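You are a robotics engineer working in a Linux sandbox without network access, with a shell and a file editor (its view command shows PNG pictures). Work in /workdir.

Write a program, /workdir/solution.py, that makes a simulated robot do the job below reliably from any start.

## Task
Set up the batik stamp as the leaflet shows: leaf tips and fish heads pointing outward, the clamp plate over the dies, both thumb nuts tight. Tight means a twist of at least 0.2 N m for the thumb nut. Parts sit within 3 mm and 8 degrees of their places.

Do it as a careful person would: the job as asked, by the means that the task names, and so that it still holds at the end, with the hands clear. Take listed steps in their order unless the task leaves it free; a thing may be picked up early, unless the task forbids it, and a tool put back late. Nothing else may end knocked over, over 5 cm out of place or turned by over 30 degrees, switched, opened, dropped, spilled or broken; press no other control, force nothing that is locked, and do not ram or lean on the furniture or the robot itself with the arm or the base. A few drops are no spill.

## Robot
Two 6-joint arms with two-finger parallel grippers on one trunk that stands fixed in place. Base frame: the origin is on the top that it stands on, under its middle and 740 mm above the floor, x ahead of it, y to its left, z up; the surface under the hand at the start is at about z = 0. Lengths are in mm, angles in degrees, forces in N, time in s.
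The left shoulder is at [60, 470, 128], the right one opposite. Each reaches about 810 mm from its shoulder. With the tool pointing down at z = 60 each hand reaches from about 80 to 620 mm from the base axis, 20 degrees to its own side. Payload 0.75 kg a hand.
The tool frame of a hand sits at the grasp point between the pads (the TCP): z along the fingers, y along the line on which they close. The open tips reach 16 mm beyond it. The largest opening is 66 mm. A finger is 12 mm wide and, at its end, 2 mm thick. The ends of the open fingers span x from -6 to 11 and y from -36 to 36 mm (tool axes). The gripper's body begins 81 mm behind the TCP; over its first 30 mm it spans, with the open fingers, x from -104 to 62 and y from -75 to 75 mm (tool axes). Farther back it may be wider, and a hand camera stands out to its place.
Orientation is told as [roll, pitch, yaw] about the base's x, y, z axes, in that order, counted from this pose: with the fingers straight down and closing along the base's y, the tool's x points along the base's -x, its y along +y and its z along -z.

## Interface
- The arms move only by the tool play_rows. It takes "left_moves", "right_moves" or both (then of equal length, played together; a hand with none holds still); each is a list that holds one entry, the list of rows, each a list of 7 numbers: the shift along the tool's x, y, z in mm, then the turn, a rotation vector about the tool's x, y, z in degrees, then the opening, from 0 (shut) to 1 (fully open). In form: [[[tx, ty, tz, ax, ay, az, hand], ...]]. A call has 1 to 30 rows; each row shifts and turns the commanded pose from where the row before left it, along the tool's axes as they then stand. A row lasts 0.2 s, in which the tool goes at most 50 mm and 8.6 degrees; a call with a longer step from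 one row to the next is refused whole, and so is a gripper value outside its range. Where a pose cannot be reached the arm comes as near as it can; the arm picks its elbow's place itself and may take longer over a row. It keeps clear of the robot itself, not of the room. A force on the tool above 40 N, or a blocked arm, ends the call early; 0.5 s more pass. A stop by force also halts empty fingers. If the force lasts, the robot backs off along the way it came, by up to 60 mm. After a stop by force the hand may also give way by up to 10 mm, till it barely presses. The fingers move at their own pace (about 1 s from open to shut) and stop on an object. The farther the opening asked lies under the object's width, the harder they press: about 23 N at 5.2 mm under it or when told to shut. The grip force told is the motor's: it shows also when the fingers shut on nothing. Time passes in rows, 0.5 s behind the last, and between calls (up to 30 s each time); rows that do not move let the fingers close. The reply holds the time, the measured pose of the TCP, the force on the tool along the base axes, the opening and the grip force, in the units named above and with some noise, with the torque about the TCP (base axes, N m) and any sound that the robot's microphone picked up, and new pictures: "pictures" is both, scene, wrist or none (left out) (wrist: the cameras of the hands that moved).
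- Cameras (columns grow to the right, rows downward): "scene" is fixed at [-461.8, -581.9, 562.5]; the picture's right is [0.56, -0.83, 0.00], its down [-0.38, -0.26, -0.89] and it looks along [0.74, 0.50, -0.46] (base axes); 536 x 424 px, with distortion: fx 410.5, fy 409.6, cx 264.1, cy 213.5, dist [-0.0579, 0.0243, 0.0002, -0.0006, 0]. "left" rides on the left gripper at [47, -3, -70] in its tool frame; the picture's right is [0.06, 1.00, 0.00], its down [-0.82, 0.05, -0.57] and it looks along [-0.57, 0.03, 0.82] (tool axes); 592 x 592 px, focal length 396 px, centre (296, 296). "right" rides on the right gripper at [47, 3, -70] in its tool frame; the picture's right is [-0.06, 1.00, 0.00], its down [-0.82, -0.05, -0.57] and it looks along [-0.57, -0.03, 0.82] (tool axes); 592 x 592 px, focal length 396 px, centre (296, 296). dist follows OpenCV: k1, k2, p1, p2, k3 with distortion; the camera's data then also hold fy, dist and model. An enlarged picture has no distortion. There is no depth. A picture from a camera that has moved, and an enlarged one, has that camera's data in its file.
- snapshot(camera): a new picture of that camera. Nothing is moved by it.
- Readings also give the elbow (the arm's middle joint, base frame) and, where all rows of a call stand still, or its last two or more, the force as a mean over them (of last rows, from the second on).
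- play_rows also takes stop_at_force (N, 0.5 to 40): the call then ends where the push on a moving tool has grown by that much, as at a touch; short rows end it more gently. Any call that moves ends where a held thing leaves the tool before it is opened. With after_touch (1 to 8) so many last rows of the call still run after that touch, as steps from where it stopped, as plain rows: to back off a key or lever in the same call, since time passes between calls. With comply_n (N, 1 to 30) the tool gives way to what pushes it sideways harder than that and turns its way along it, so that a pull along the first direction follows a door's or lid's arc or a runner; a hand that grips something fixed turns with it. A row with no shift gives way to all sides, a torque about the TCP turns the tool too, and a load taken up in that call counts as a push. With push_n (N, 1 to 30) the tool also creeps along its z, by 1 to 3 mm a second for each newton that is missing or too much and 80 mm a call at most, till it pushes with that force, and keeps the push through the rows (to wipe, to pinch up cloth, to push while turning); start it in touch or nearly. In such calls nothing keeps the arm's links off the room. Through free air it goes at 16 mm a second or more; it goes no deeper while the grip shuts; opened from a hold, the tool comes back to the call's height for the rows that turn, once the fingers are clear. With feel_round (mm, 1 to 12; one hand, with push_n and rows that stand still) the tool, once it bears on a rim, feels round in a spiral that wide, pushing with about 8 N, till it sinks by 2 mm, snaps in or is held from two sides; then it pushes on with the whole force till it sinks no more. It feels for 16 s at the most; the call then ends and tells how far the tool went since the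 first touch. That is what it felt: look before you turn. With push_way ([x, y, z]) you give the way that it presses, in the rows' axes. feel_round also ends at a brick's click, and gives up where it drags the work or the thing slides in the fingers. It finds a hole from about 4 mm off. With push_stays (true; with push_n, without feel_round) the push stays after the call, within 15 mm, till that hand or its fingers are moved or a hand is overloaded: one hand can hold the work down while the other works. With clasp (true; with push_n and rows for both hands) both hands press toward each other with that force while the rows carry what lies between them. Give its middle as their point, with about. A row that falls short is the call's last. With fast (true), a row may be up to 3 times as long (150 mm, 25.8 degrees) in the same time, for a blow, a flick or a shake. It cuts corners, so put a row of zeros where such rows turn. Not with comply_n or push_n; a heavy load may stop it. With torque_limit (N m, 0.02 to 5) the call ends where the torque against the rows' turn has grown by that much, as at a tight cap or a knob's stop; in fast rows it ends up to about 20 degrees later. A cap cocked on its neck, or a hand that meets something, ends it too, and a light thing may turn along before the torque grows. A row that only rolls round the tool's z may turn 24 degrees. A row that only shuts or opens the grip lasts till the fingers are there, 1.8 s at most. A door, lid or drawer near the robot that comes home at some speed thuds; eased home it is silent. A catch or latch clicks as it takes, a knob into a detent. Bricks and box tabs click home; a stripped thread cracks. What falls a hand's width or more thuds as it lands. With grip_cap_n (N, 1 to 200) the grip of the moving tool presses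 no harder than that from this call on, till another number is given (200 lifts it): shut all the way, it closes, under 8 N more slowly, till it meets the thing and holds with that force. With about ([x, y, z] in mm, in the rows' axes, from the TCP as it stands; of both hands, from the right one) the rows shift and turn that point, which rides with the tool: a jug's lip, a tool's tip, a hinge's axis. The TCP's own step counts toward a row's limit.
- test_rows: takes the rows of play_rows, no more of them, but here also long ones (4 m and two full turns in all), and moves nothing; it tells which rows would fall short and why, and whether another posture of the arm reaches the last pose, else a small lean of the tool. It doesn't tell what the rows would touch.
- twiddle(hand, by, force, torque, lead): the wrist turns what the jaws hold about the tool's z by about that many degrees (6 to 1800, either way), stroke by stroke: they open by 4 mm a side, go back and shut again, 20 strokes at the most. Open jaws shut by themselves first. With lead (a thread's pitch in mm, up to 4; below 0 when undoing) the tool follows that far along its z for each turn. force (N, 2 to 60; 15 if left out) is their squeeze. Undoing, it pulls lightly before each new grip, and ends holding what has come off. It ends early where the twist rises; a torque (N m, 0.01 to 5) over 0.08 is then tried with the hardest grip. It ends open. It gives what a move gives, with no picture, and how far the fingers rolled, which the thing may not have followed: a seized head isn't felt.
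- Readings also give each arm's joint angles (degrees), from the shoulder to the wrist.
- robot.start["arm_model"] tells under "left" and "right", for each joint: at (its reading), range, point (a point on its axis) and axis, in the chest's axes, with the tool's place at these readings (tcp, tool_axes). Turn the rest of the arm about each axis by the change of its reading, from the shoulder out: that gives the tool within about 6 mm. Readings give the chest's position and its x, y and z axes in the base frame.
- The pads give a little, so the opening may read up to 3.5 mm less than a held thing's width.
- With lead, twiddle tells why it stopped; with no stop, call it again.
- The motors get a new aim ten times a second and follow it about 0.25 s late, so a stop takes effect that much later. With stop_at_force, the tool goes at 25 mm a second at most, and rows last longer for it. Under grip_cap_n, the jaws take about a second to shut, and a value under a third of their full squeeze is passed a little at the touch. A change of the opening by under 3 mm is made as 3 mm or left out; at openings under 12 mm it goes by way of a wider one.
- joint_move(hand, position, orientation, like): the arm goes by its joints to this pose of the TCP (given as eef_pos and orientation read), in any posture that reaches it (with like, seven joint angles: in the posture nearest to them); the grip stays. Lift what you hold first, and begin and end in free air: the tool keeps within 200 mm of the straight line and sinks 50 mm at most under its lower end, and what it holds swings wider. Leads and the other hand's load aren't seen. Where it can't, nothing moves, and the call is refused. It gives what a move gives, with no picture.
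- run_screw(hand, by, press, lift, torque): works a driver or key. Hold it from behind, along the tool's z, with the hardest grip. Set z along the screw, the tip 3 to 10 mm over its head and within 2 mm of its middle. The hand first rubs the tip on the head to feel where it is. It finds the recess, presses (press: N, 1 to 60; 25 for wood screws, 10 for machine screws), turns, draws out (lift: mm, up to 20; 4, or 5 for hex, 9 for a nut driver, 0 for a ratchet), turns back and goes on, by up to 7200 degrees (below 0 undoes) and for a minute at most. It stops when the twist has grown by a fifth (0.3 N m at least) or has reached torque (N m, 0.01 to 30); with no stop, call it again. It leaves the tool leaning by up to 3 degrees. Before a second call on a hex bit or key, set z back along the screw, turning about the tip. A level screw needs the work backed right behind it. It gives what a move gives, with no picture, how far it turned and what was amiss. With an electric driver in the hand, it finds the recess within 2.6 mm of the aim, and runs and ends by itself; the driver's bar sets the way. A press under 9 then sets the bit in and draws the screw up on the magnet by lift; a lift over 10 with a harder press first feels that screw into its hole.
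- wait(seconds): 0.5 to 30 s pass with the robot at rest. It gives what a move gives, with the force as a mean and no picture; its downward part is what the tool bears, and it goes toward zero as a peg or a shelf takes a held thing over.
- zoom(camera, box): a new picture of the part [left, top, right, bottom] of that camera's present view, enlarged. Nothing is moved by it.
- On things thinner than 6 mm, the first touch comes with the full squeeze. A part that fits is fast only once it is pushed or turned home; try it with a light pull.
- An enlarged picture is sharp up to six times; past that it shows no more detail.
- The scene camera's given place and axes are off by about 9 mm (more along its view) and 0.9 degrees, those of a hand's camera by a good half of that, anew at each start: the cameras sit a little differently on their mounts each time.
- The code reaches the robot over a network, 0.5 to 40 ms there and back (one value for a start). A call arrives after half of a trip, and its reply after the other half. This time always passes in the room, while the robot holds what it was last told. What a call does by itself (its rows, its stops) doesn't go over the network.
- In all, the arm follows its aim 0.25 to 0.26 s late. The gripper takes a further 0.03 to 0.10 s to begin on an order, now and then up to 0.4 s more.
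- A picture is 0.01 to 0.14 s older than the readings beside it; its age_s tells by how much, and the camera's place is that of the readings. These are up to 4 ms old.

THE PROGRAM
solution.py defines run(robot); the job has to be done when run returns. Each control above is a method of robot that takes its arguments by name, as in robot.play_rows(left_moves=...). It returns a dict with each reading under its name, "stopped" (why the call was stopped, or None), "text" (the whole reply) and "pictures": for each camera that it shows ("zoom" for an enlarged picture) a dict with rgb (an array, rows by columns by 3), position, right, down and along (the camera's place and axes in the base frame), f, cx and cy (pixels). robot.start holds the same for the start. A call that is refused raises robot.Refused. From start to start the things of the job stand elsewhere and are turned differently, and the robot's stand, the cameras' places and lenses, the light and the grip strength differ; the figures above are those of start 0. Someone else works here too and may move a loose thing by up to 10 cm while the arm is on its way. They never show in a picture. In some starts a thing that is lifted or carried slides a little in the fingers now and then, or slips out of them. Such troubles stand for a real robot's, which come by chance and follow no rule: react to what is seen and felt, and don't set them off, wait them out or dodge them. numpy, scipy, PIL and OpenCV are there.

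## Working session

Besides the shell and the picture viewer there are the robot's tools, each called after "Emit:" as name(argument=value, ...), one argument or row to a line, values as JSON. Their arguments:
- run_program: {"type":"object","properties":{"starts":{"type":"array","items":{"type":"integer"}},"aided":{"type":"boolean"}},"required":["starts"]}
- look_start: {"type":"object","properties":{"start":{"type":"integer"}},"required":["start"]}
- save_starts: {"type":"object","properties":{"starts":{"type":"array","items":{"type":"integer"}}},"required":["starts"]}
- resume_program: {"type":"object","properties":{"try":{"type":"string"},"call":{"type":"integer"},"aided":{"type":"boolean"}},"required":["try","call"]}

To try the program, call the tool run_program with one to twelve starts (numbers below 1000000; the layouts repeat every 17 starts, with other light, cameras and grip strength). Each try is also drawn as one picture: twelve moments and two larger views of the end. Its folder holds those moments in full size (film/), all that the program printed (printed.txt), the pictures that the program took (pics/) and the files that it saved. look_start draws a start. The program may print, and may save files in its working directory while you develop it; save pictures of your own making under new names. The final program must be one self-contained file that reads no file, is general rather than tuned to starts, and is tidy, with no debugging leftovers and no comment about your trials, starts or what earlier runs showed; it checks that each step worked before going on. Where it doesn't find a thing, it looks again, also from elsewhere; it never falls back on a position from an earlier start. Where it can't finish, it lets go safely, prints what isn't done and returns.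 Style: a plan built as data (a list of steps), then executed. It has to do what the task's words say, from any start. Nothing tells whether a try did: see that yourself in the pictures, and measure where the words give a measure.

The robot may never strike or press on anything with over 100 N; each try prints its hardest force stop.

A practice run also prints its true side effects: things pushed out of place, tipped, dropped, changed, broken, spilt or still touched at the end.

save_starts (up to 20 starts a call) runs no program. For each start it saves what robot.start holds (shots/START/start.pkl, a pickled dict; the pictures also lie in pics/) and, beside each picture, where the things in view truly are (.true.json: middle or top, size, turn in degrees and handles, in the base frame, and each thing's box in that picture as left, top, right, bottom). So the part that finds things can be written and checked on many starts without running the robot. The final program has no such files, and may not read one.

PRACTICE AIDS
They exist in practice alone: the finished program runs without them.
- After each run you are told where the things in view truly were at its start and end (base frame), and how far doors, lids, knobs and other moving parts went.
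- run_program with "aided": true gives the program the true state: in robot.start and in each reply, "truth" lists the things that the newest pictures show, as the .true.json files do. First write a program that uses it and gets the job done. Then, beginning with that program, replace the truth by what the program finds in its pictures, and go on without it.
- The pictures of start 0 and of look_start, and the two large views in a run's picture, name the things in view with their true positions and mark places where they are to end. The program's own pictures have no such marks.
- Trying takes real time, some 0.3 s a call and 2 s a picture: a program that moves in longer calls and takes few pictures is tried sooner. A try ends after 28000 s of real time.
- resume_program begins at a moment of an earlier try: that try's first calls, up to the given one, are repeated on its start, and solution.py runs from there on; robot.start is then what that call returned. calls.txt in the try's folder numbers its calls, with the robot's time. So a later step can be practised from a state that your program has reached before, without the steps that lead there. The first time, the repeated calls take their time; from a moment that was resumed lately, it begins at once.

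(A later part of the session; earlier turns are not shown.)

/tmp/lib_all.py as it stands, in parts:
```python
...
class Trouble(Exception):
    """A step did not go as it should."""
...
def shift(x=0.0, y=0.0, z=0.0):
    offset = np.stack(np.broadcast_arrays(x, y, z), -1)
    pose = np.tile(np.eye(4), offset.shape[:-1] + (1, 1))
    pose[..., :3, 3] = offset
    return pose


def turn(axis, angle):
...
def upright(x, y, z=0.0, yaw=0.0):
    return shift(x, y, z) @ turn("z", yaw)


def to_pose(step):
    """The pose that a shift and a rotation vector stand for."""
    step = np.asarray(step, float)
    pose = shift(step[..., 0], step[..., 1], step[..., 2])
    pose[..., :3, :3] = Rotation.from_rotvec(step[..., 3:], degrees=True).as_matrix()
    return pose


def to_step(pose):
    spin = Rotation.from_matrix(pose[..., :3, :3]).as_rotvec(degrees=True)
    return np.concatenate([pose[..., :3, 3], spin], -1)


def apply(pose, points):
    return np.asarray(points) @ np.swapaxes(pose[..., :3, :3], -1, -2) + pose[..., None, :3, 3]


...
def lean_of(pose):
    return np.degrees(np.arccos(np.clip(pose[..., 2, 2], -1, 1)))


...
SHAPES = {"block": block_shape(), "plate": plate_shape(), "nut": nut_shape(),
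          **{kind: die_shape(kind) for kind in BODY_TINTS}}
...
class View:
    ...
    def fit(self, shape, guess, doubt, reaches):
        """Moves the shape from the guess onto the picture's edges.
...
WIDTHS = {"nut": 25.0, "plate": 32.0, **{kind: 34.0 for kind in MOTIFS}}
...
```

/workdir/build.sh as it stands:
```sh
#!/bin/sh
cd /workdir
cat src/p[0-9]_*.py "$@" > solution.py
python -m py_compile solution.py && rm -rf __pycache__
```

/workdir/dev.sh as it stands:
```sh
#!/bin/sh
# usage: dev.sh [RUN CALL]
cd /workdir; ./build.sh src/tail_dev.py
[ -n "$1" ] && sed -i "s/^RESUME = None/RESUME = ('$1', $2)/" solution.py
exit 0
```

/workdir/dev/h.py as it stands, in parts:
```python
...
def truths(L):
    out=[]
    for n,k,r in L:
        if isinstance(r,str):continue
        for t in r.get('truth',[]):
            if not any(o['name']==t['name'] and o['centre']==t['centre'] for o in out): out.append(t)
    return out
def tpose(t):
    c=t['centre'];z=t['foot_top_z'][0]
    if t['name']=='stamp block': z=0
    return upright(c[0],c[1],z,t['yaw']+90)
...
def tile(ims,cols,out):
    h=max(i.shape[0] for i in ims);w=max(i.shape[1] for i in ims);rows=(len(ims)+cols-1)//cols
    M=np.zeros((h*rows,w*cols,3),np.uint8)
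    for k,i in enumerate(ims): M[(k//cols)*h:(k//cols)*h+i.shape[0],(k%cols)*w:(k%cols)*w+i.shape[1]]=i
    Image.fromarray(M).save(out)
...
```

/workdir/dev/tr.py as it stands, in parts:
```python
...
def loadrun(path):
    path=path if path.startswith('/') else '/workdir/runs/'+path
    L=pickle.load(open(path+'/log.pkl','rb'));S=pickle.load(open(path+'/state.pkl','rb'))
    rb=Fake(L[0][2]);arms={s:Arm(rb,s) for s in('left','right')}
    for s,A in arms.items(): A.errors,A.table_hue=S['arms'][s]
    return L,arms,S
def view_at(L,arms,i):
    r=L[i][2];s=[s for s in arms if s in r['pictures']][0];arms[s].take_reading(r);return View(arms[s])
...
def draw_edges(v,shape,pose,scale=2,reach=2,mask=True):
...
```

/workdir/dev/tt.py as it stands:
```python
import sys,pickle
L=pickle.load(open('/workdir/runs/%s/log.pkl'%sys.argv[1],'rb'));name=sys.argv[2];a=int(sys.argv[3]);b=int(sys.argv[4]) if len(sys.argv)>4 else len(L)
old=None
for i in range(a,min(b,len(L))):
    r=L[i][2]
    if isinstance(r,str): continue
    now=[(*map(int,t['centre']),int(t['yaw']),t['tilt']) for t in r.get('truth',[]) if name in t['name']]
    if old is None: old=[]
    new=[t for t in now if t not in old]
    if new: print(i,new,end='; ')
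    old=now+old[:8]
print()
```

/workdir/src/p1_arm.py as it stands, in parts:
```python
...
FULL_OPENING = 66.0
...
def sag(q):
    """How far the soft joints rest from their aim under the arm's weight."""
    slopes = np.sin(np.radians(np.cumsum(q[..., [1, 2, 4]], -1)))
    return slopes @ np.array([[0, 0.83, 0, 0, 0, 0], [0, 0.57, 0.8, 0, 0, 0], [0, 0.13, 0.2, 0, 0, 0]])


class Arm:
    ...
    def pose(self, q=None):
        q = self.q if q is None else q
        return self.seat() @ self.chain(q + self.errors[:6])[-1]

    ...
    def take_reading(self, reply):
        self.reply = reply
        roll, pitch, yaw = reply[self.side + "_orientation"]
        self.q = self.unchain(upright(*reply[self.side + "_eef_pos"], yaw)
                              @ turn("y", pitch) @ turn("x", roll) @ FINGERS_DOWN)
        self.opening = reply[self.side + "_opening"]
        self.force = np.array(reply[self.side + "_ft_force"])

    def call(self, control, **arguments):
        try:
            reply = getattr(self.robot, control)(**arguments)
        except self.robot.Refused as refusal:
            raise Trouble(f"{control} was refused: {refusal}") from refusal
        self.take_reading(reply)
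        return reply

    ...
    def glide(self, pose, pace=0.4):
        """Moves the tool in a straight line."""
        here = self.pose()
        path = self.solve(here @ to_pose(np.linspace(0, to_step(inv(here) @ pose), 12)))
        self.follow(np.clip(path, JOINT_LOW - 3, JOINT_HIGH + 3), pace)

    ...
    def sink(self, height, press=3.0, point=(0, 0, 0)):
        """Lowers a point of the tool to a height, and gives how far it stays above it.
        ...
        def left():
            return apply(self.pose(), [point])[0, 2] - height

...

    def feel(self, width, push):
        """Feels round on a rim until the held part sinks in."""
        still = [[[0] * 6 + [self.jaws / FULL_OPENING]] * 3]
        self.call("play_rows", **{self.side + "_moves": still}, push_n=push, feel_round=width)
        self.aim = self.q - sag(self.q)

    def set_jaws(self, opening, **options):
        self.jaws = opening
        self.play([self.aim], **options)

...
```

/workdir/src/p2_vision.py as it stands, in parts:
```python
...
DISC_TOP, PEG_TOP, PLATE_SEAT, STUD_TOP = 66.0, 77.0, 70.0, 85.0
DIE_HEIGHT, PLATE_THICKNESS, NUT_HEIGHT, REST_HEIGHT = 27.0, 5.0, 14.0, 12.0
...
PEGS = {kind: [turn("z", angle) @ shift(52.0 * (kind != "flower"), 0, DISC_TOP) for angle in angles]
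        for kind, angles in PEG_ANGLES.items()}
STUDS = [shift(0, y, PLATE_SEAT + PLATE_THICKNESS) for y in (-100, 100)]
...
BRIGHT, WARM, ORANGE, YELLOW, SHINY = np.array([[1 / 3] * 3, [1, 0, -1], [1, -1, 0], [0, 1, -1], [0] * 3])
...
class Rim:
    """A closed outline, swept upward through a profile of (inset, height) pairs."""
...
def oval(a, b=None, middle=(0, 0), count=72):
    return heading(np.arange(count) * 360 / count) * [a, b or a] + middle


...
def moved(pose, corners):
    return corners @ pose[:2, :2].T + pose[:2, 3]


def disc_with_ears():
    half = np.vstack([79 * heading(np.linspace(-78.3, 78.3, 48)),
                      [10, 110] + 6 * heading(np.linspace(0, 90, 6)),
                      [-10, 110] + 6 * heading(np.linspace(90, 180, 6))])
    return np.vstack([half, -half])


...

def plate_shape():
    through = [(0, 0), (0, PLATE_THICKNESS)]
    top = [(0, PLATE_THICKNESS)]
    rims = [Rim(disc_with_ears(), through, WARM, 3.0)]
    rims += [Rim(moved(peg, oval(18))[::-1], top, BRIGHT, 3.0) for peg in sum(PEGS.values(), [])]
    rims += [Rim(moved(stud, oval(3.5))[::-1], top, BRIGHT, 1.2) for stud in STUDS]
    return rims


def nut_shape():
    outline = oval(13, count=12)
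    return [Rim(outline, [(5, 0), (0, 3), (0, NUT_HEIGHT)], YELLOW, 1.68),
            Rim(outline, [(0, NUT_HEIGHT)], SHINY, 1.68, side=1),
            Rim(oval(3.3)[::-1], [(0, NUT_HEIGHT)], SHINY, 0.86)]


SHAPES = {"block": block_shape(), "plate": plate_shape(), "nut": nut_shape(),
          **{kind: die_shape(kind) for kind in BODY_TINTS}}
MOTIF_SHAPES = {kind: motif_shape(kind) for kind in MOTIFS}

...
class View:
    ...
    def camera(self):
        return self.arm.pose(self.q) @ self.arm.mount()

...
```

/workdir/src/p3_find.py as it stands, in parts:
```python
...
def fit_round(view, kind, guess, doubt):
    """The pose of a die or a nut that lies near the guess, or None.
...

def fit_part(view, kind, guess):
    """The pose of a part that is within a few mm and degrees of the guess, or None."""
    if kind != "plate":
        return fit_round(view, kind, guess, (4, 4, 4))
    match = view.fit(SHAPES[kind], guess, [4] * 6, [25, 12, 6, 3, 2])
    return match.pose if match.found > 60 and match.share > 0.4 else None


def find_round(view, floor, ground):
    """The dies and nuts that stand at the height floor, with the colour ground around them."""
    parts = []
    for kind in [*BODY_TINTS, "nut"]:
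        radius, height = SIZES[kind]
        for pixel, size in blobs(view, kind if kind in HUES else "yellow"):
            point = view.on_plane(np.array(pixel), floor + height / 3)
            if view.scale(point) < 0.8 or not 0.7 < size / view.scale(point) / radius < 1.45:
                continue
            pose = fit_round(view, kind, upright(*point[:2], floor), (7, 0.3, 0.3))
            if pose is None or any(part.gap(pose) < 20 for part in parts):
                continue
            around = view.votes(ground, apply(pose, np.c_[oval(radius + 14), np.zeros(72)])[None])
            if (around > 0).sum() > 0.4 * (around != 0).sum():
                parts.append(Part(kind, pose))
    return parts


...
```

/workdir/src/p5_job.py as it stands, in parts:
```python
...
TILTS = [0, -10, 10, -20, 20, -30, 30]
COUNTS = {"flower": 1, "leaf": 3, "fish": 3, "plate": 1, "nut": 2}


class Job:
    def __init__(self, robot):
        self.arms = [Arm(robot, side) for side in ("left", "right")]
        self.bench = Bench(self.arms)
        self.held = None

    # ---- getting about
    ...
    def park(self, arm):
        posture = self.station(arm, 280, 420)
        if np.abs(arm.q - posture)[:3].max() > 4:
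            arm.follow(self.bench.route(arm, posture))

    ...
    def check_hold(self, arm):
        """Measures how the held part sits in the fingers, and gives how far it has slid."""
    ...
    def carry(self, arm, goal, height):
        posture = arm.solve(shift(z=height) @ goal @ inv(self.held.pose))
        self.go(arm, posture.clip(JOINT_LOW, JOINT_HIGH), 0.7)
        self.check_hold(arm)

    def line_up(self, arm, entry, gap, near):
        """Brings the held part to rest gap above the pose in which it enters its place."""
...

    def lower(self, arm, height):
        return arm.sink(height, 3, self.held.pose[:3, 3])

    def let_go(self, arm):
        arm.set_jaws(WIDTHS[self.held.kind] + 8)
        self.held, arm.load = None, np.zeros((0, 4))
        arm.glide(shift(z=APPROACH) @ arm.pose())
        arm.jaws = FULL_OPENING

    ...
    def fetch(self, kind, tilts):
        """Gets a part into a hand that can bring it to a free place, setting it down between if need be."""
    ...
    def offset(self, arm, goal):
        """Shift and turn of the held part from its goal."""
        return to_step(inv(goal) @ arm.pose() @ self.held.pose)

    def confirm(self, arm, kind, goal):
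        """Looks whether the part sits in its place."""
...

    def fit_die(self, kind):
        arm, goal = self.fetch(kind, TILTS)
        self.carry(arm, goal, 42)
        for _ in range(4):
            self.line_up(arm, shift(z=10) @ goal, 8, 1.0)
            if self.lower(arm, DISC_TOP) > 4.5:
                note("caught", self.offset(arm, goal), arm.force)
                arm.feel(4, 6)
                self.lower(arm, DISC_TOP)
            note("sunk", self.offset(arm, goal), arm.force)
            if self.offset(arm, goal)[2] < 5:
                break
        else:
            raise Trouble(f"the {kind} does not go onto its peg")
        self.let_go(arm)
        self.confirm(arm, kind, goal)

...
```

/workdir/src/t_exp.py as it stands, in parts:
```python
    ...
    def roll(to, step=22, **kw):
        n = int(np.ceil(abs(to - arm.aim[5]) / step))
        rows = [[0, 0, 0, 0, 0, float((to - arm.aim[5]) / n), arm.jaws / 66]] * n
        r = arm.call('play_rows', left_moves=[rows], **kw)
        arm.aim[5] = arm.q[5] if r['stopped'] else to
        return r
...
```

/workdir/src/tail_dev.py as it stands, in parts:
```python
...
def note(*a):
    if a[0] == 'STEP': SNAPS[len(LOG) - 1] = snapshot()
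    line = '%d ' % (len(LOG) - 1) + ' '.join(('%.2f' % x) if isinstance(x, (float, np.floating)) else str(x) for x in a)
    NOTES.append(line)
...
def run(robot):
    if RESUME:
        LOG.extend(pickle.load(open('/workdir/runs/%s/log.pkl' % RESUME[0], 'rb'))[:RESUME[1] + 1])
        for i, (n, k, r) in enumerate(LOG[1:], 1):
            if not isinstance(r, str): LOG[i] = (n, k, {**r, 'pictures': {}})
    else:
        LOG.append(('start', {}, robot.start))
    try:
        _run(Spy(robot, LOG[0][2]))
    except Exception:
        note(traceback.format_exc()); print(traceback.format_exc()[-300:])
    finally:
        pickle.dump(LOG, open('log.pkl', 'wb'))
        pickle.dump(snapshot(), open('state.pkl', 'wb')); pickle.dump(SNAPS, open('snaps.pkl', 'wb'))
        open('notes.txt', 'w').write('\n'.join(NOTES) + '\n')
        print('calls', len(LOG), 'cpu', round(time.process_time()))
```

```bash
cd /workdir; python - <<'E'
p='src/p1_arm.py';s=open(p).read()
s=s.replace('''        self.force = np.array(reply[self.side + "_ft_force"])
''','''        self.force = np.array(reply[self.side + "_ft_force"])
        self.twist = reply[self.side + "_ft_torque"][2]
''')
a=s.index("    def feel(self");b=s.index("    def set_jaws")
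s=s[:a]+'''    def roll(self, angle, row=22, **options):
        """Turns the wrist alone to this angle; tells whether it got there unstopped."""
        count = 1 + int(abs(angle - self.aim[5]) / row)
        rows = [[0] * 5 + [float(angle - self.aim[5]) / count, self.jaws / FULL_OPENING]] * count
        stopped = self.call("play_rows", **{self.side + "_moves": [rows]}, **options)["stopped"]
        self.aim = self.q - sag(self.q) if stopped else np.r_[self.aim[:5], angle]
        return not stopped

    def feel(self, width, push):
        """Feels round on a rim until the held part sinks in."""
        self.roll(self.aim[5], push_n=push, feel_round=width)
        self.aim = self.q - sag(self.q)

'''+s[b:]
open(p,'w').write(s)

p='src/p5_job.py';s=open(p).read()
s=s.replace('''COUNTS = {"flower": 1, "leaf": 3, "fish": 3, "plate": 1, "nut": 2}
''','''STROKE, THREAD_START, THREAD_PITCH = 150.0, 6.0, 1.0
LEAST_TWIST, WANTED_TWIST = 0.25, 0.38
ATTEMPTS = 5
''')
s=s.replace('''        self.held = None
''','''        self.held, self.holder = None, None
''',1)
s=s.replace('''    def lower(self, arm, height):
        return arm.sink(height, 3, self.held.pose[:3, 3])
''','''    def lower(self, arm, height):
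        """Lowers the underside of the held part, where it is gripped, and gives what is left."""
        foot = apply(inv(self.held.pose), [(0, 0, 10)]) * [1, 1, 0]
        return arm.sink(height, 3, apply(self.held.pose, foot)[0])
''')
a=s.index("    def fit_die(self")
s=s[:a]+'''    def insert(self, arm, goal, entry, near, slack):
        """Lowers the held part to within slack of the goal; it meets its pegs at the height entry."""
        self.carry(arm, goal, entry + 32)
        for _ in range(4):
            self.line_up(arm, shift(z=entry) @ goal, 12 if self.held.kind == "plate" else 8, near)
            if self.lower(arm, goal[2, 3]) > slack:
                note("caught", self.offset(arm, goal), arm.force)
                arm.feel(4, 6)
                self.lower(arm, goal[2, 3])
            self.check_hold(arm)
            note("sunk", self.offset(arm, goal), arm.force)
            if self.offset(arm, goal)[2] < slack:
                return
            arm.glide(shift(z=entry + 8) @ arm.pose())
        raise Trouble(f"the {self.held.kind} does not go into its place")

    def fit_die(self, kind):
        arm, goal = self.fetch(kind, TILTS)
        self.insert(arm, goal, 10, 1.0, 5)
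        self.let_go(arm)
        self.confirm(arm, kind, goal)

    def fit_plate(self):
        arm, goal = self.fetch("plate", TILTS)
        self.insert(arm, goal, 15, 0.7, 3.5)
        self.let_go(arm)
        self.confirm(arm, "plate", goal)

    def fit_nut(self):
        arm, goal = self.fetch("nut", [0])
        self.insert(arm, shift(z=THREAD_START) @ goal, 4, 0.6, 2)
        self.screw_down(arm)
        self.let_go(arm)
        self.confirm(arm, "nut", goal)

    def screw_down(self, arm):
        """Turns the held nut down its stud, stroke by stroke, until it is tight."""
        frictions, height = [], arm.pose()[2, 3]
        for _ in range(12):
            begin = arm.aim[5]
            free = arm.roll(STROKE, 12, torque_limit=0.15)
            note("stroke", arm.q[5], arm.twist, arm.pose()[:3, 3], arm.opening)
            if not free and frictions and self.tighten(arm, np.mean(frictions)):
                return
            height -= THREAD_PITCH * (arm.aim[5] - begin) / 360
            arm.set_jaws(WIDTHS["nut"] + 11)
            arm.roll(-STROKE)
            frictions.append(abs(arm.twist))
            arm.sink(height, 0)
            arm.set_jaws(0)
            if arm.opening < WIDTHS["nut"] - 4:
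                raise Trouble("the nut has left the fingers")
        raise Trouble("the nut does not get tight")

    def tighten(self, arm, friction):
        """Turns on in small steps; tells whether the twist, less the wrist's friction, got high enough."""
        twists = [0]
        while len(twists) < 10 and twists[-1] < WANTED_TWIST:
            arm.roll(arm.aim[5] + 2)
            twists.append(arm.twist - friction)
        note("twists", np.array(twists), friction)
        return max(twists) > LEAST_TWIST

    # ---- putting things right

    def recover(self):
        """Empties the hand safely after a failed step."""
        arm = self.holder
        if self.held is not None:
            self.let_go(arm)

    def clear_hands(self):
        for arm in self.arms:
            self.park(arm)


PLAN = [("getting the bearings", Job.get_bearings, ()),
        ("flower die", Job.fit_die, ("flower",)),
        *[("leaf die", Job.fit_die, ("leaf",))] * 3,
        *[("fish die", Job.fit_die, ("fish",))] * 3,
        ("clamp plate", Job.fit_plate, ()),
        *[("thumb nut", Job.fit_nut, ())] * 2,
        ("clearing the hands", Job.clear_hands, ())]


def run(robot):
    job = Job(robot)
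    for name, step, arguments in PLAN:
        note("STEP", name)
        step(job, *arguments)
'''
open(p,'w').write(s)
E
./dev.sh; sed -i 's/print(traceback.format_exc()\[-300:\])/print(traceback.format_exc().strip().split("\\n")[-1])/' src/tail_dev.py; ./dev.sh
```

```text
(no output)
```

Emit:
run_program(
  starts=[23,27,28,30],
  aided=true,
)

```text
start 23: the program ran to its end; ended at 433 s after 229 calls; force stops 0; side effects: batik stamp block is still touched; batik stamp plate is still touched; picture: runs/026_start23/film.png
truly, at the start (base frame, mm): flower die middle [152.0, 177.0, 14.0], turned 53.0 degrees; leaf die middle [214.0, 317.0, 14.0], turned -168.0 degrees; fish die middle [430.0, 60.0, 14.0], turned 6.0 degrees; leaf die middle [218.0, 200.0, 14.0], turned -87.0 degrees; fish die middle [413.0, 390.0, 14.0], turned 6.0 degrees; leaf die middle [443.0, 249.0, 14.0], turned 53.0 degrees; fish die middle [40.0, 194.0, 14.0], turned 37.0 degrees; clamp plate middle [321.0, -324.0, 15.0], turned -93.0 degrees; thumb nut middle [184.0, -346.0, 7.0], turned 178.0 degrees; thumb nut middle [405.0, -113.0, 7.0], turned -59.0 degrees; stamp block middle [275.0, 0.0, 45.0], turned -90.0 degrees; star die middle [302.0, 194.0, 14.0], turned -50.0 degrees; star die middle [300.0, 336.0, 14.0], turned -80.0 degrees; leaflet middle [635.0, -52.0, 133.0], turned -85.0 degrees; plate rest middle [321.0, -324.0, 6.0], turned -93.0 degrees
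truly, at the end (base frame, mm): flower die middle [275.0, 0.0, 80.0], turned 90.0 degrees; leaf die middle [249.0, 45.0, 80.0], turned 30.0 degrees; fish die middle [301.0, -45.0, 80.0], turned -150.0 degrees; leaf die middle [249.0, -45.0, 80.0], turned 150.0 degrees; fish die middle [301.0, 45.0, 80.0], turned -30.0 degrees; leaf die middle [327.0, 0.0, 80.0], turned -90.0 degrees; fish die middle [223.0, 0.0, 80.0], turned 89.0 degrees; clamp plate middle [275.0, 0.0, 75.0], turned -91.0 degrees; thumb nut middle [184.0, -346.0, 7.0], turned 178.0 degrees; thumb nut middle [405.0, -113.0, 7.0], turned -59.0 degrees; stamp block middle [275.0, 0.0, 45.0], turned -90.0 degrees; plate rest middle [321.0, -324.0, 6.0], turned -93.0 degrees; leaflet middle [635.0, -52.0, 133.0], turned -85.0 degrees
<run_path>.Trouble: the plate is not seen in the fingers
calls 230 cpu 23

start 27: the program ran to its end; ended at 742 s after 342 calls; force stops 1, the hardest at 40 N; side effects: none; picture: runs/026_start27/film.png
truly, at the start (base frame, mm): flower die middle [374.0, 331.0, 14.0], turned -47.0 degrees; leaf die middle [85.0, 300.0, 14.0], turned 102.0 degrees; fish die middle [191.0, 157.0, 14.0], turned 18.0 degrees; leaf die middle [408.0, -136.0, 14.0], turned -103.0 degrees; fish die middle [468.0, -46.0, 14.0], turned 131.0 degrees; leaf die middle [459.0, 150.0, 14.0], turned -94.0 degrees; fish die middle [125.0, -64.0, 14.0], turned -9.0 degrees; clamp plate middle [370.0, -404.0, 15.0], turned -81.0 degrees; thumb nut middle [171.0, -394.0, 7.0], turned -120.0 degrees; thumb nut middle [233.0, -278.0, 7.0], turned 113.0 degrees; stamp block middle [275.0, -100.0, 45.0], turned -90.0 degrees; star die middle [302.0, 94.0, 14.0], turned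 -50.0 degrees; star die middle [300.0, 236.0, 14.0], turned -80.0 degrees; plate rest middle [370.0, -404.0, 6.0], turned -81.0 degrees; leaflet middle [636.0, -118.0, 133.0], turned -94.0 degrees
truly, at the end (base frame, mm): flower die middle [275.0, -99.0, 80.0], turned 0.0 degrees; leaf die middle [250.0, -54.0, 80.0], turned 30.0 degrees; fish die middle [302.0, -55.0, 80.0], turned -30.0 degrees; leaf die middle [327.0, -100.0, 80.0], turned -90.0 degrees; fish die middle [223.0, -99.0, 80.0], turned 90.0 degrees; leaf die middle [249.0, -144.0, 79.0], turned 150.0 degrees; fish die middle [301.0, -145.0, 80.0], turned -150.0 degrees; clamp plate middle [275.0, -100.0, 73.0], turned -91.0 degrees; thumb nut middle [275.0, -200.0, 82.0], turned -148.0 degrees; thumb nut middle [276.0, 0.0, 86.0], turned 138.0 degrees; stamp block middle [275.0, -100.0, 45.0], turned -90.0 degrees; star die middle [302.0, 94.0, 14.0], turned -50.0 degrees; star die middle [300.0, 236.0, 14.0], turned -80.0 degrees; leaflet middle [636.0, -118.0, 133.0], turned -94.0 degrees; plate rest middle [370.0, -404.0, 6.0], turned -81.0 degrees
<run_path>.Trouble: the nut has left the fingers
calls 343 cpu 27

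start 28: the program ran to its end; ended at 507 s after 259 calls; force stops 0; side effects: batik stamp plate is still touched; picture: runs/026_start28/film.png
truly, at the start (base frame, mm): flower die middle [393.0, -110.0, 14.0], turned 111.0 degrees; leaf die middle [345.0, 271.0, 14.0], turned 51.0 degrees; fish die middle [90.0, -97.0, 14.0], turned -57.0 degrees; leaf die middle [99.0, 269.0, 14.0], turned 58.0 degrees; fish die middle [152.0, 147.0, 14.0], turned 79.0 degrees; leaf die middle [347.0, 150.0, 14.0], turned -13.0 degrees; fish die middle [179.0, 285.0, 14.0], turned 45.0 degrees; clamp plate middle [297.0, -387.0, 15.0], turned -107.0 degrees; thumb nut middle [133.0, -215.0, 7.0], turned -131.0 degrees; thumb nut middle [59.0, -349.0, 7.0], turned 31.0 degrees; stamp block middle [225.0, -50.0, 45.0], turned -90.0 degrees; star die middle [252.0, 144.0, 14.0], turned -50.0 degrees; leaflet middle [548.0, -50.0, 133.0], turned -91.0 degrees; star die middle [250.0, 286.0, 14.0], turned -80.0 degrees; plate rest middle [297.0, -387.0, 6.0], turned -107.0 degrees
truly, at the end (base frame, mm): flower die middle [225.0, -50.0, 80.0], turned 90.0 degrees; leaf die middle [199.0, -5.0, 80.0], turned 29.0 degrees; fish die middle [251.0, -95.0, 80.0], turned -150.0 degrees; leaf die middle [277.0, -50.0, 80.0], turned -90.0 degrees; fish die middle [173.0, -49.0, 80.0], turned 90.0 degrees; leaf die middle [199.0, -95.0, 80.0], turned 150.0 degrees; fish die middle [251.0, -5.0, 80.0], turned -30.0 degrees; clamp plate middle [225.0, -51.0, 111.0], turned 91.0 degrees; thumb nut middle [133.0, -215.0, 7.0], turned -131.0 degrees; thumb nut middle [59.0, -349.0, 7.0], turned 31.0 degrees; stamp block middle [225.0, -50.0, 45.0], turned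 -90.0 degrees; plate rest middle [297.0, -388.0, 6.0], turned -107.0 degrees; star die middle [250.0, 286.0, 14.0], turned -80.0 degrees; star die middle [252.0, 144.0, 14.0], turned -50.0 degrees; leaflet middle [548.0, -50.0, 133.0], turned -91.0 degrees
<run_path>.Trouble: the plate is not seen in the fingers
calls 260 cpu 29

start 30: the program ran to its end; ended at 451 s after 233 calls; force stops 0; side effects: batik stamp plate is still touched; picture: runs/026_start30/film.png
truly, at the start (base frame, mm): flower die middle [324.0, 225.0, 14.0], turned 22.0 degrees; leaf die middle [326.0, 130.0, 14.0], turned 52.0 degrees; fish die middle [312.0, 436.0, 14.0], turned -118.0 degrees; leaf die middle [-75.0, 316.0, 14.0], turned -177.0 degrees; fish die middle [235.0, 405.0, 14.0], turned 108.0 degrees; leaf die middle [69.0, 199.0, 14.0], turned 35.0 degrees; fish die middle [328.0, -19.0, 14.0], turned 166.0 degrees; clamp plate middle [271.0, -272.0, 15.0], turned -80.0 degrees; thumb nut middle [16.0, -238.0, 7.0], turned 25.0 degrees; star die middle [200.0, 336.0, 14.0], turned -80.0 degrees; plate rest middle [271.0, -272.0, 6.0], turned -80.0 degrees
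truly, at the end (base frame, mm): flower die middle [174.0, 0.0, 80.0], turned 0.0 degrees; leaf die middle [149.0, -45.0, 80.0], turned 150.0 degrees; fish die middle [201.0, -45.0, 80.0], turned -150.0 degrees; leaf die middle [227.0, 0.0, 80.0], turned -90.0 degrees; fish die middle [201.0, 45.0, 80.0], turned -30.0 degrees; leaf die middle [149.0, 45.0, 80.0], turned 30.0 degrees; fish die middle [123.0, 0.0, 80.0], turned 90.0 degrees; clamp plate middle [175.0, -1.0, 73.0], turned -90.0 degrees; thumb nut middle [16.0, -238.0, 7.0], turned 25.0 degrees; thumb nut middle [43.0, -305.0, 7.0], turned 40.0 degrees; stamp block middle [175.0, 0.0, 45.0], turned -90.0 degrees; plate rest middle [271.0, -272.0, 6.0], turned -80.0 degrees; leaflet middle [523.0, 38.0, 133.0], turned -84.0 degrees
<run_path>.Trouble: the plate is not seen in the fingers
calls 234 cpu 24
```

```bash
cd /workdir/dev; for s in 23 28 30; do echo == $s; sed -n '/STEP clamp/,$p' ../runs/026_start$s/notes.txt | grep -v "^ \|Trace" | cut -c1-130; python tt.py 026_start$s plate $(grep "STEP clamp" ../runs/026_start$s/notes.txt | cut -d' ' -f1); done; echo == 27;  sed -n '/STEP clamp/,$p' ../runs/026_start27/notes.txt | grep -v "^ \|Trace\|hold\|hover" | cut -c1-130; grep -c caught ../runs/026*/notes.txt
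```

```text
== 23
210 STEP clamp plate
219 hold plate 31.00 [ 0.59 -0.19  0.76  0.27  0.12  0.49] [-95.26  -0.35  12.86]
221 hold plate 31.00 [ 0.09 -0.25 -0.26 -0.32 -0.16 -0.07] [-95.02  -0.44  13.12]
224 hover 0.27
225 hold plate 31.00 [ 0.1   0.22  0.32 -0.1   0.05 -0.03] [-95.25  -0.54  12.8 ]
227 caught [ 0.6   2.17 15.07 -0.14  0.05  0.07] [ -4.9 -10.   19.3]
228 STOP play_rows stopped in row 1 (right hand): it sank and bears again, or is held from two sides; the commanded pose is now th
<run_path>.Trouble: the plate is not seen in the fingers

210 [(321, -324, 15, -93, 0), (321, -324, 6, -93, 0)]; 218 [(320, -325, 53, -93, 0)]; 219 [(321, -324, 54, -93, 0)]; 220 [(277, -3, 118, -90, 0)]; 221 [(276, -3, 117, -90, 0)]; 222 [(277, 2, 107, -90, 2)]; 223 [(274, 2, 102, -90, 2)]; 224 [(276, 1, 103, -90, 2)]; 226 [(276, 1, 97, -90, 6)]; 227 [(276, 1, 97, -90, 5)]; 228 [(275, 0, 75, -91, 2)]; 
== 28
246 STEP clamp plate
256 hold plate 31.10 [ 0.87  0.25  0.18 -0.24  0.12 -0.04] [-95.87  -0.11  12.67]
<run_path>.Trouble: the plate is not seen in the fingers

246 [(297, -387, 15, -107, 0), (297, -387, 6, -107, 0)]; 254 [(299, -388, 15, -107, 0), (297, -388, 6, -107, 0)]; 255 [(299, -388, 56, -107, 0)]; 257 [(273, -85, 253, 66, 13)]; 258 [(225, -51, 111, 91, 6)]; 
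== 30
216 STEP clamp plate
224 hold plate 30.90 [ 0.39  0.4  -0.05  0.12  0.03  0.11] [-95.98   0.31  13.58]
226 hold plate 30.90 [-0.16  0.19 -0.14  0.09  0.09  0.2 ] [-96.16   0.47  13.72]
229 hover 0.28
230 hold plate 30.90 [ 0.15 -0.52  0.08 -0.39  0.22 -0.13] [-95.65   0.31  13.64]
<run_path>.Trouble: the plate is not seen in the fingers

216 [(271, -272, 15, -80, 0), (271, -272, 6, -80, 0)]; 222 [(271, -272, 15, -79, 0)]; 223 [(271, -272, 53, -79, 0)]; 224 [(271, -272, 54, -79, 0)]; 225 [(175, -2, 118, -90, 0)]; 227 [(177, 2, 108, -90, 2)]; 228 [(174, 1, 104, -90, 2)]; 229 [(175, 0, 102, -90, 1)]; 230 [(175, 0, 103, -90, 1)]; 231 [(175, -1, 74, -90, 1)]; 232 [(175, -1, 73, -90, 0)]; 
== 27
220 STEP clamp plate
240 sunk [-1.25 -2.18  2.59 -0.24  1.19  0.05] [-3.  -4.9  3.6]
243 confirm plate [-0.83 -0.37  0.31 -0.19 -0.04 -0.11]
243 STEP thumb nut
266 caught [ 1.43  1.16  4.32 -0.16  0.07  0.49] [-4.  -5.3 12.6]
267 STOP play_rows stopped in row 1 (right hand): it sank and bears again, or is held from two sides; the commanded pose is now th
268 sunk [-0.29 -0.47  0.24  0.06  0.09 -0.04] [-0.1 -0.6 -0.2]
269 stroke 149.55 0.13 [ 274.95 -200.62   99.59] 24.10
273 stroke 149.29 0.12 [ 274.7  -199.74   99.21] 24.10
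277 stroke 149.39 0.16 [ 274.27 -200.32   98.91] 24.10
283 stroke 149.52 0.10 [ 274.49 -200.15   96.9 ] 24.10
287 stroke 149.53 0.10 [ 274.8  -200.35   96.01] 24.10
291 stroke 149.32 0.17 [ 274.56 -200.76   95.79] 24.10
295 stroke 149.22 0.14 [ 274.49 -200.47   95.3 ] 24.10
301 STOP play_rows stopped in row 20 (right hand): the torque grew by the amount asked; the commanded pose is now the measured one
301 stroke 62.82 -0.34 [ 273.9  -199.83   94.64] 24.10
306 twists [0.   0.26 0.29 0.37 0.35 0.46] 0.10
309 confirm nut [-0.96 -0.24  0.53  0.15  0.13  2.39]
309 STEP thumb nut
328 caught [-0.13  1.31  4.41  0.59 -0.14  0.07] [-1.8 -4.1  4.7]
330 sunk [-0.24  0.62  0.29  0.08  0.23  0.39] [-2.9 -5.8 10.2]
331 stroke 148.98 0.13 [274.81   0.15  99.51] 24.10
335 stroke 149.15 0.18 [274.14   2.67  91.24] 24.10
339 stroke 149.13 0.19 [274.75   2.45  91.02] 24.10
341 STOP play_rows stopped in row 8 (right hand): the force on the tool passed its limit at 40 N (the readings are from after the 
<run_path>.Trouble: the nut has left the fingers

../runs/026_start23/notes.txt:1
../runs/026_start27/notes.txt:5
../runs/026_start28/notes.txt:2
../runs/026_start30/notes.txt:3
```

```bash
cd /workdir/dev; python tr.py 026_start27 325 | cut -c1-190;python tt.py 026_start27 nut 325; grep caught ../runs/026*/notes.txt | cut -c12-; python - <<'E'
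from tr import *
L,arms,S=loadrun('026_start27')
for i in (329,341):
    t=L[i][2]['text'];print(i,[l for l in t.split('\n') if not re.match(r'(left_|right_|chest|clock)',l)] if (re:=__import__('re')) else 0)
ims=[]
for run,i in(('026_start23',229),('026_start30',233),('026_start28',259)):
    L,arms,S=loadrun(run);v=view_at(L,arms,i)
    t=[t for t in L[i][2]['truth'] if t['name']=='clamp plate'][0];Bt=tpose([t for t in truths(L) if t['name']=='stamp block'][0])
    P=S['block']@inv(Bt)@upright(*t['centre'][:2],t['centre'][2]-2.5,t['yaw']+90)
    m=v.fit(SHAPES['plate'],P,[4]*6,[25,12,6,3,2]);print(m.found,m.share,to_step(inv(P)@m.pose))
    ims.append(draw_edges(v,SHAPES['plate'],m.pose,1))
tile(ims,3,'/tmp/m.png')
E
```

```text
325 play_ r 11 t682 [276.1   0.9 112. ] [66.7 45.1 50.7 -3.8 82.6 51.8] o 24.3 F [ 1.9  3.9 -0.4]   
326 play_ r 1 t682 [276.1   0.8 112. ] [66.7 45.1 50.7 -3.8 82.6 51.8] o 24.3 F [1.6 4.4 0.3] P  
327 play_ r 5 t684 [276.    1.2 106.7] [66.7 45.7 50.8 -3.7 82.4 51.7] o 24.3 F [-1.  -1.9  2.8]   
328 play_ r 2 t685 [275.7   1.3 105.4] [66.7 45.9 50.6 -3.6 82.5 51.7] o 24.3 F [-1.8 -4.1  4.7]   
329 play_ r 1 t702 [275.2   0.8 100. ] [66.9 46.5 50.5 -4.  82.8 52. ] o 24.1 F [-3.  -6.1 11.1]   
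330 play_ r 1 t703 [275.2   0.9 100. ] [66.8 46.5 50.6 -3.9 82.7 52. ] o 24.1 F [-2.9 -5.8 10.2] P  
331 play_ r 9 t706 [274.8   0.1  99.5] [ 66.9  46.5  50.6  -3.9  83.  149. ] o 24.1 F [-2.2 -1.9 12.9]   
332 play_ r 1 t707 [276.2   2.7  93.6] [ 66.8  47.1  50.8  -3.9  81.8 149.6] o 36.1 F [-1.  -0.5  2.3]   
333 play_ r 14 t710 [275.8   1.7  91.2] [  66.8   47.4   50.7   -3.8   82.2 -149.4] o 36.4 F [-3.5 -5.   2.4]   
334 play_ r 1 t712 [275.8   1.8  91.3] [  66.8   47.4   50.7   -3.8   82.1 -150. ] o 24.1 F [-1.4 -1.   3.5]   
335 play_ r 26 t722 [274.1   2.7  91.2] [ 67.   47.4  50.7  -3.8  82.1 149.2] o 24.1 F [-2.2 -5.4 -1. ]   
336 play_ r 1 t723 [275.9   2.3  91.2] [ 66.8  47.3  50.8  -3.9  81.9 149.6] o 36.1 F [-2.  -3.  -0.1]   
337 play_ r 14 t726 [275.9   1.8  91.2] [  66.8   47.5   50.5   -3.9   82.4 -149.6] o 34.9 F [1.7 3.9 6.5]   
338 play_ r 1 t727 [276.2   2.   91.3] [  66.8   47.5   50.5   -3.8   82.2 -149.9] o 24.1 F [-1.1 -1.2  3.1]   
339 play_ r 26 t738 [274.7   2.5  91. ] [ 66.9  47.4  50.8  -3.9  82.  149.1] o 24.1 F [-1.  -0.9  3. ]   
340 play_ r 1 t738 [276.9   1.6  91.2] [ 66.7  47.3  50.9  -4.   81.8 149.5] o 36.1 F [-0.6 -3.8  0.7]   
341 play_ r 14 t741 [246.7   1.6  92.9] [69.1 46.9 51.2 -2.2 84.9 16.2] o 34.0 F [-1.5 -2.9 -0.4]  stopped in row 8 (right hand): the force on the tool passed its limit at 40 N (the readings
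342 play_ r 1 t742 [246.3   1.1  93.2] [69.3 46.9 51.3 -2.6 85.  18.4] o 0.0 F [-2.6 -7.2 -0.9]   
325 [(274, -200, 82, -148, 0), (275, 1, 99, 120, 1)]; 327 [(275, 1, 93, 120, 1)]; 328 [(275, 1, 92, 120, 0)]; 329 [(275, 0, 88, 120, 0)]; 331 [(275, 0, 88, 23, 0)]; 333 [(275, -200, 82, -148, 0)]; 335 [(275, 0, 87, 84, 0)]; 337 [(276, 0, 87, 84, 0)]; 339 [(276, 0, 86, 145, 0)]; 340 [(275, 0, 86, 145, 0)]; 341 [(279, -197, 93, -148, 4), (279, 3, 87, 154, 4)]; 342 [(276, 0, 86, 138, 0)]; 
_start23/notes.txt:227 caught [ 0.6   2.17 15.07 -0.14  0.05  0.07] [ -4.9 -10.   19.3]
_start27/notes.txt:99 caught [ 0.11 -0.37  9.28 -0.02  0.16  0.25] [-0.8  0.4  8.8]
_start27/notes.txt:121 caught [-0.12 -0.17  8.56  0.04 -0.17  0.18] [-3.  10.6  2.3]
_start27/notes.txt:168 caught [ 0.73 -2.04 11.31 -0.22  0.05  0.12] [-5.4 11.1  5.9]
_start27/notes.txt:266 caught [ 1.43  1.16  4.32 -0.16  0.07  0.49] [-4.  -5.3 12.6]
_start27/notes.txt:328 caught [-0.13  1.31  4.41  0.59 -0.14  0.07] [-1.8 -4.1  4.7]
_start28/notes.txt:102 caught [-0.71 -1.16 11.02 -0.34 -0.14 -0.24] [ 0.8  0.1 15.3]
_start28/notes.txt:126 caught [ 0.06 -0.96  8.99  0.06 -0.28 -0.1 ] [-1.7  7.9  6.5]
_start30/notes.txt:82 caught [-0.38 -2.48 10.68 -0.01  0.12  0.05] [-0.3  0.3 15.3]
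_start30/notes.txt:105 caught [ 0.27 -1.97 10.13 -0.09 -0.04  0.14] [-3.4  8.  10.1]
_start30/notes.txt:144 caught [-0.95  1.57 10.21 -0.02  0.34  0.17] [-1.4  9.8 10.2]
329 ["right joints allow a turn about the tool's z of: [120.0, -220.0]", 'the right tool went since the first touch: [-0.5, -0.5, -5.5]']
341 ["right joints allow a turn about the tool's z of: [150.0, -190.0]", 'stops so far: 1, the hardest at 40 N', 'stopped in row 8 (right hand): the force on the tool passed its limit at 40 N (the readings are from after the stop); the commanded pose is now the measured one']
87 0.514792899408284 [-0.05 -1.32  0.92  0.78  0.8   0.5 ]
83 0.41919191919191917 [-0.14 -0.41  1.33  0.24  0.3  -0.16]
160 0.5970149253731343 [ 0.05 -0.26 -0.77  5.44  0.32 -0.44]
```

View /tmp/m.png

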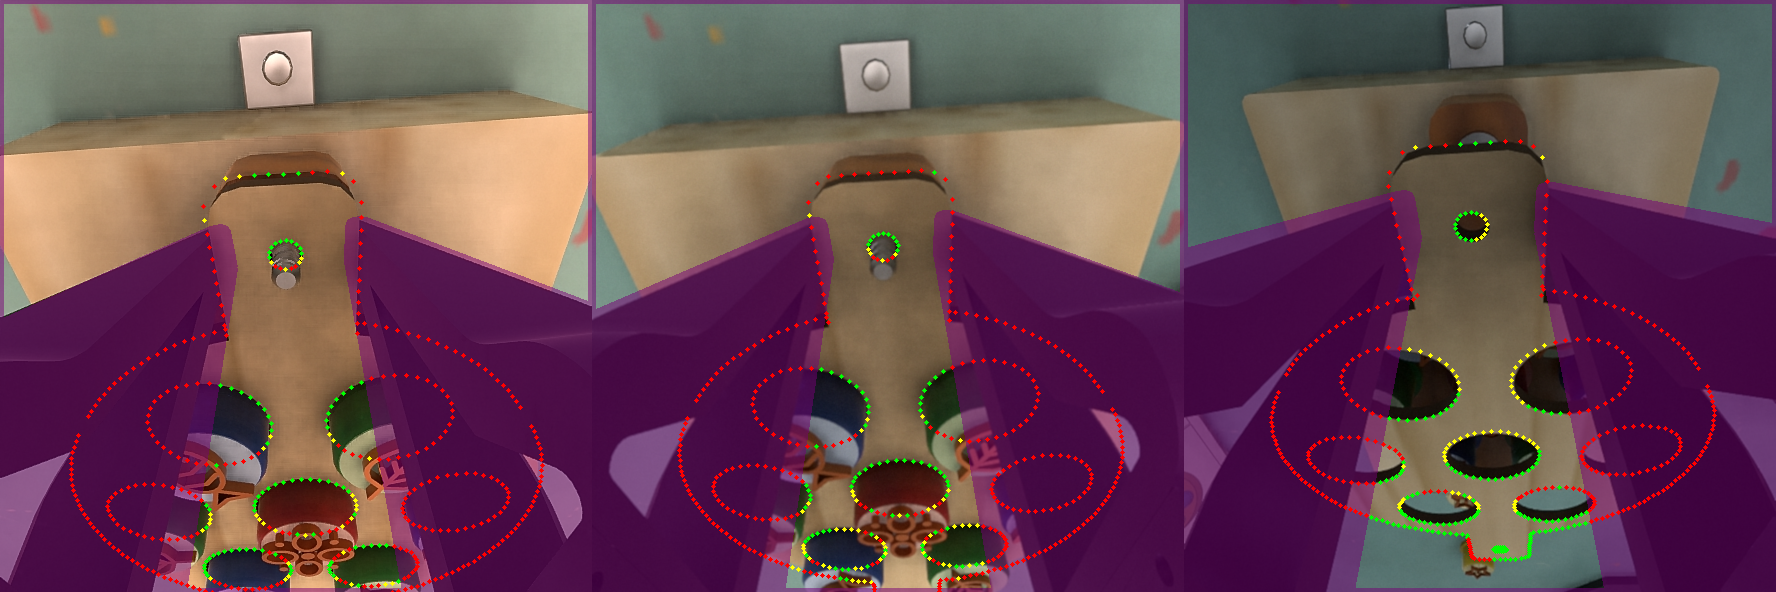

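```bash
cd /workdir; python - <<'E'
p='src/p2_vision.py';s=open(p).read()
a=s.index("def plate_shape");b=s.index("def nut_shape")
s=s[:a]+'''def plate_shape(side):
    """side -1 takes only the near halves of the holes, which still show with dies in them."""
    top = [(0, PLATE_THICKNESS)]
    rims = [Rim(disc_with_ears(), [(0, 0), *top], WARM, 3.0, side)]
    rims += [Rim(moved(peg, oval(18))[::-1], top, BRIGHT, 3.0, side) for peg in sum(PEGS.values(), [])]
    rims += [Rim(moved(stud, oval(3.5))[::-1], top, BRIGHT, 1.2, side) for stud in STUDS]
    return rims + [Rim(disc_with_ears(), top, BRIGHT, 3.0, side=1)]


'''+s[b:]
s=s.replace('''"plate": plate_shape(), "nut": nut_shape(),
''','''"plate": plate_shape(0), "nut": nut_shape(),
''')
s=s.replace('''MOTIF_SHAPES =''','''SEATED_PLATE = plate_shape(-1)
MOTIF_SHAPES =''')
open(p,'w').write(s)
p='src/p3_find.py';s=open(p).read()
a=s.index("def fit_part");b=s.index("def find_round")
s=s[:a]+'''def fit_plate(view, guess):
    """The pose of the plate, which may have swung from the guess about its nearer ear, or None."""
    ear = min(shift(y=np.array([-98, 98])), key=lambda ear: norm((guess @ ear - view.camera())[:3, 3]))
    shape = SEATED_PLATE if abs(guess[2, 3] - PLATE_SEAT - 5) < 12 else SHAPES["plate"]
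    matches = []
    for swing in (0, 4, -4, 8, -8, 13, -13, 19, -19, 26, -26):
        matches.append(view.fit(shape, guess @ ear @ turn("x", swing) @ inv(ear), [4] * 6, [25, 12, 6, 3, 2]))
        if matches[-1].share > 0.75:
            break
    best = max(matches, key=lambda match: match.share * (match.found > 45))
    note("plate fit", len(matches), best.found, best.share)
    return best.pose if best.found > 45 and best.share > 0.48 else None


def fit_part(view, kind, guess):
    return fit_plate(view, guess) if kind == "plate" else fit_round(view, kind, guess, (4, 4, 4))


'''+s[b:]
open(p,'w').write(s)
E
cd dev; cat > pl.py <<'E'
from tr import *
LIB.note=lambda *a:print(*[round(x,2) for x in a[1:]],end=' ')
rng=np.random.default_rng(0)
for run,calls in(('026_start23',(219,221,225,229)),('026_start30',(230,233)),('026_start28',(256,259)),('026_start27',(240,243)),('022_start22',(227,230)),('016_start21',(227,232))):
    L,arms,S=loadrun(run);Bt=tpose([t for t in truths(L) if t['name']=='stamp block'][0])
    for i in calls:
        v=view_at(L,arms,i)
        t=[t for t in L[i][2]['truth'] if t['name']=='clamp plate'][0]
        P=S['block']@inv(Bt)@upright(*t['centre'][:2],t['centre'][2]-2.5,t['yaw']+90)
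        if t['tilt']>3: P[2,3]=v.arm.pose()[2,3]-13 if run[2]=='6' and run[:3]=='026' else 70
        print(run[-2:],i,t['centre'][2],t['tilt'],end=' | ')
        for k in range(3):
            G=P@to_pose(rng.normal(0,[1.5,1.5,1.5,1.5,1,1]));m=fit_plate(v,G)
            print('None' if m is None else 'z%.1f l%.1f'%(m[2,3]+2.5,lean_of(m)),end=' | ')
        print()
E
python pl.py
```

```text
23 219 54.0 0 | 11 145 0.66 z52.8 l0.3 | 11 144 0.66 z52.8 l0.4 | 11 145 0.66 z52.9 l0.3 | 
23 221 117.0 0 | 11 146 0.66 z117.3 l0.5 | 11 145 0.66 z117.3 l0.5 | 11 147 0.67 z117.3 l0.5 | 
23 225 103.0 2 | 11 143 0.65 z102.8 l1.6 | 11 144 0.65 z102.9 l1.5 | 11 143 0.65 z102.9 l1.5 | 
23 229 75.0 2 | 11 63 0.7 z75.3 l1.3 | 11 63 0.7 z75.3 l1.3 | 11 60 0.67 z75.3 l1.3 | 
30 230 103.0 1 | 11 147 0.58 z102.3 l1.4 | 11 143 0.57 z102.5 l1.3 | 11 144 0.57 z102.5 l1.3 | 
30 233 73.0 0 | 11 63 0.55 z73.9 l0.8 | 11 64 0.56 z73.9 l1.0 | 11 61 0.53 z74.0 l0.8 | 
28 256 56.0 0 | 11 145 0.62 z55.5 l0.5 | 11 145 0.62 z55.5 l0.5 | 11 145 0.62 z55.5 l0.5 | 
28 259 111.0 6 | 11 170 0.6 z110.4 l5.5 | 11 170 0.6 z110.4 l5.5 | 11 170 0.6 z110.4 l5.5 | 
27 240 74.0 1 | 11 65 0.58 z74.5 l1.2 | 11 65 0.58 z74.5 l1.2 | 11 65 0.58 z74.5 l1.2 | 
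27 243 73.0 0 | 11 203 0.7 z73.4 l0.4 | 11 199 0.69 z73.4 l0.3 | 11 202 0.7 z73.4 l0.4 | 
22 227 73.0 0 | 11 64 0.57 z73.6 l0.4 | 11 62 0.56 z73.6 l0.2 | 11 62 0.56 z73.6 l0.1 | 
22 230 73.0 0 | 11 207 0.7 z73.4 l0.4 | 11 208 0.7 z73.4 l0.4 | 11 206 0.7 z73.4 l0.4 | 
21 227 106.0 2 | 11 139 0.61 z105.9 l2.4 | 11 139 0.61 z105.9 l2.4 | 11 136 0.59 z106.1 l2.3 | 
21 232 103.0 9 | 11 46 0.22 None | 11 35 0.16 None | 11 38 0.17 None | 
```

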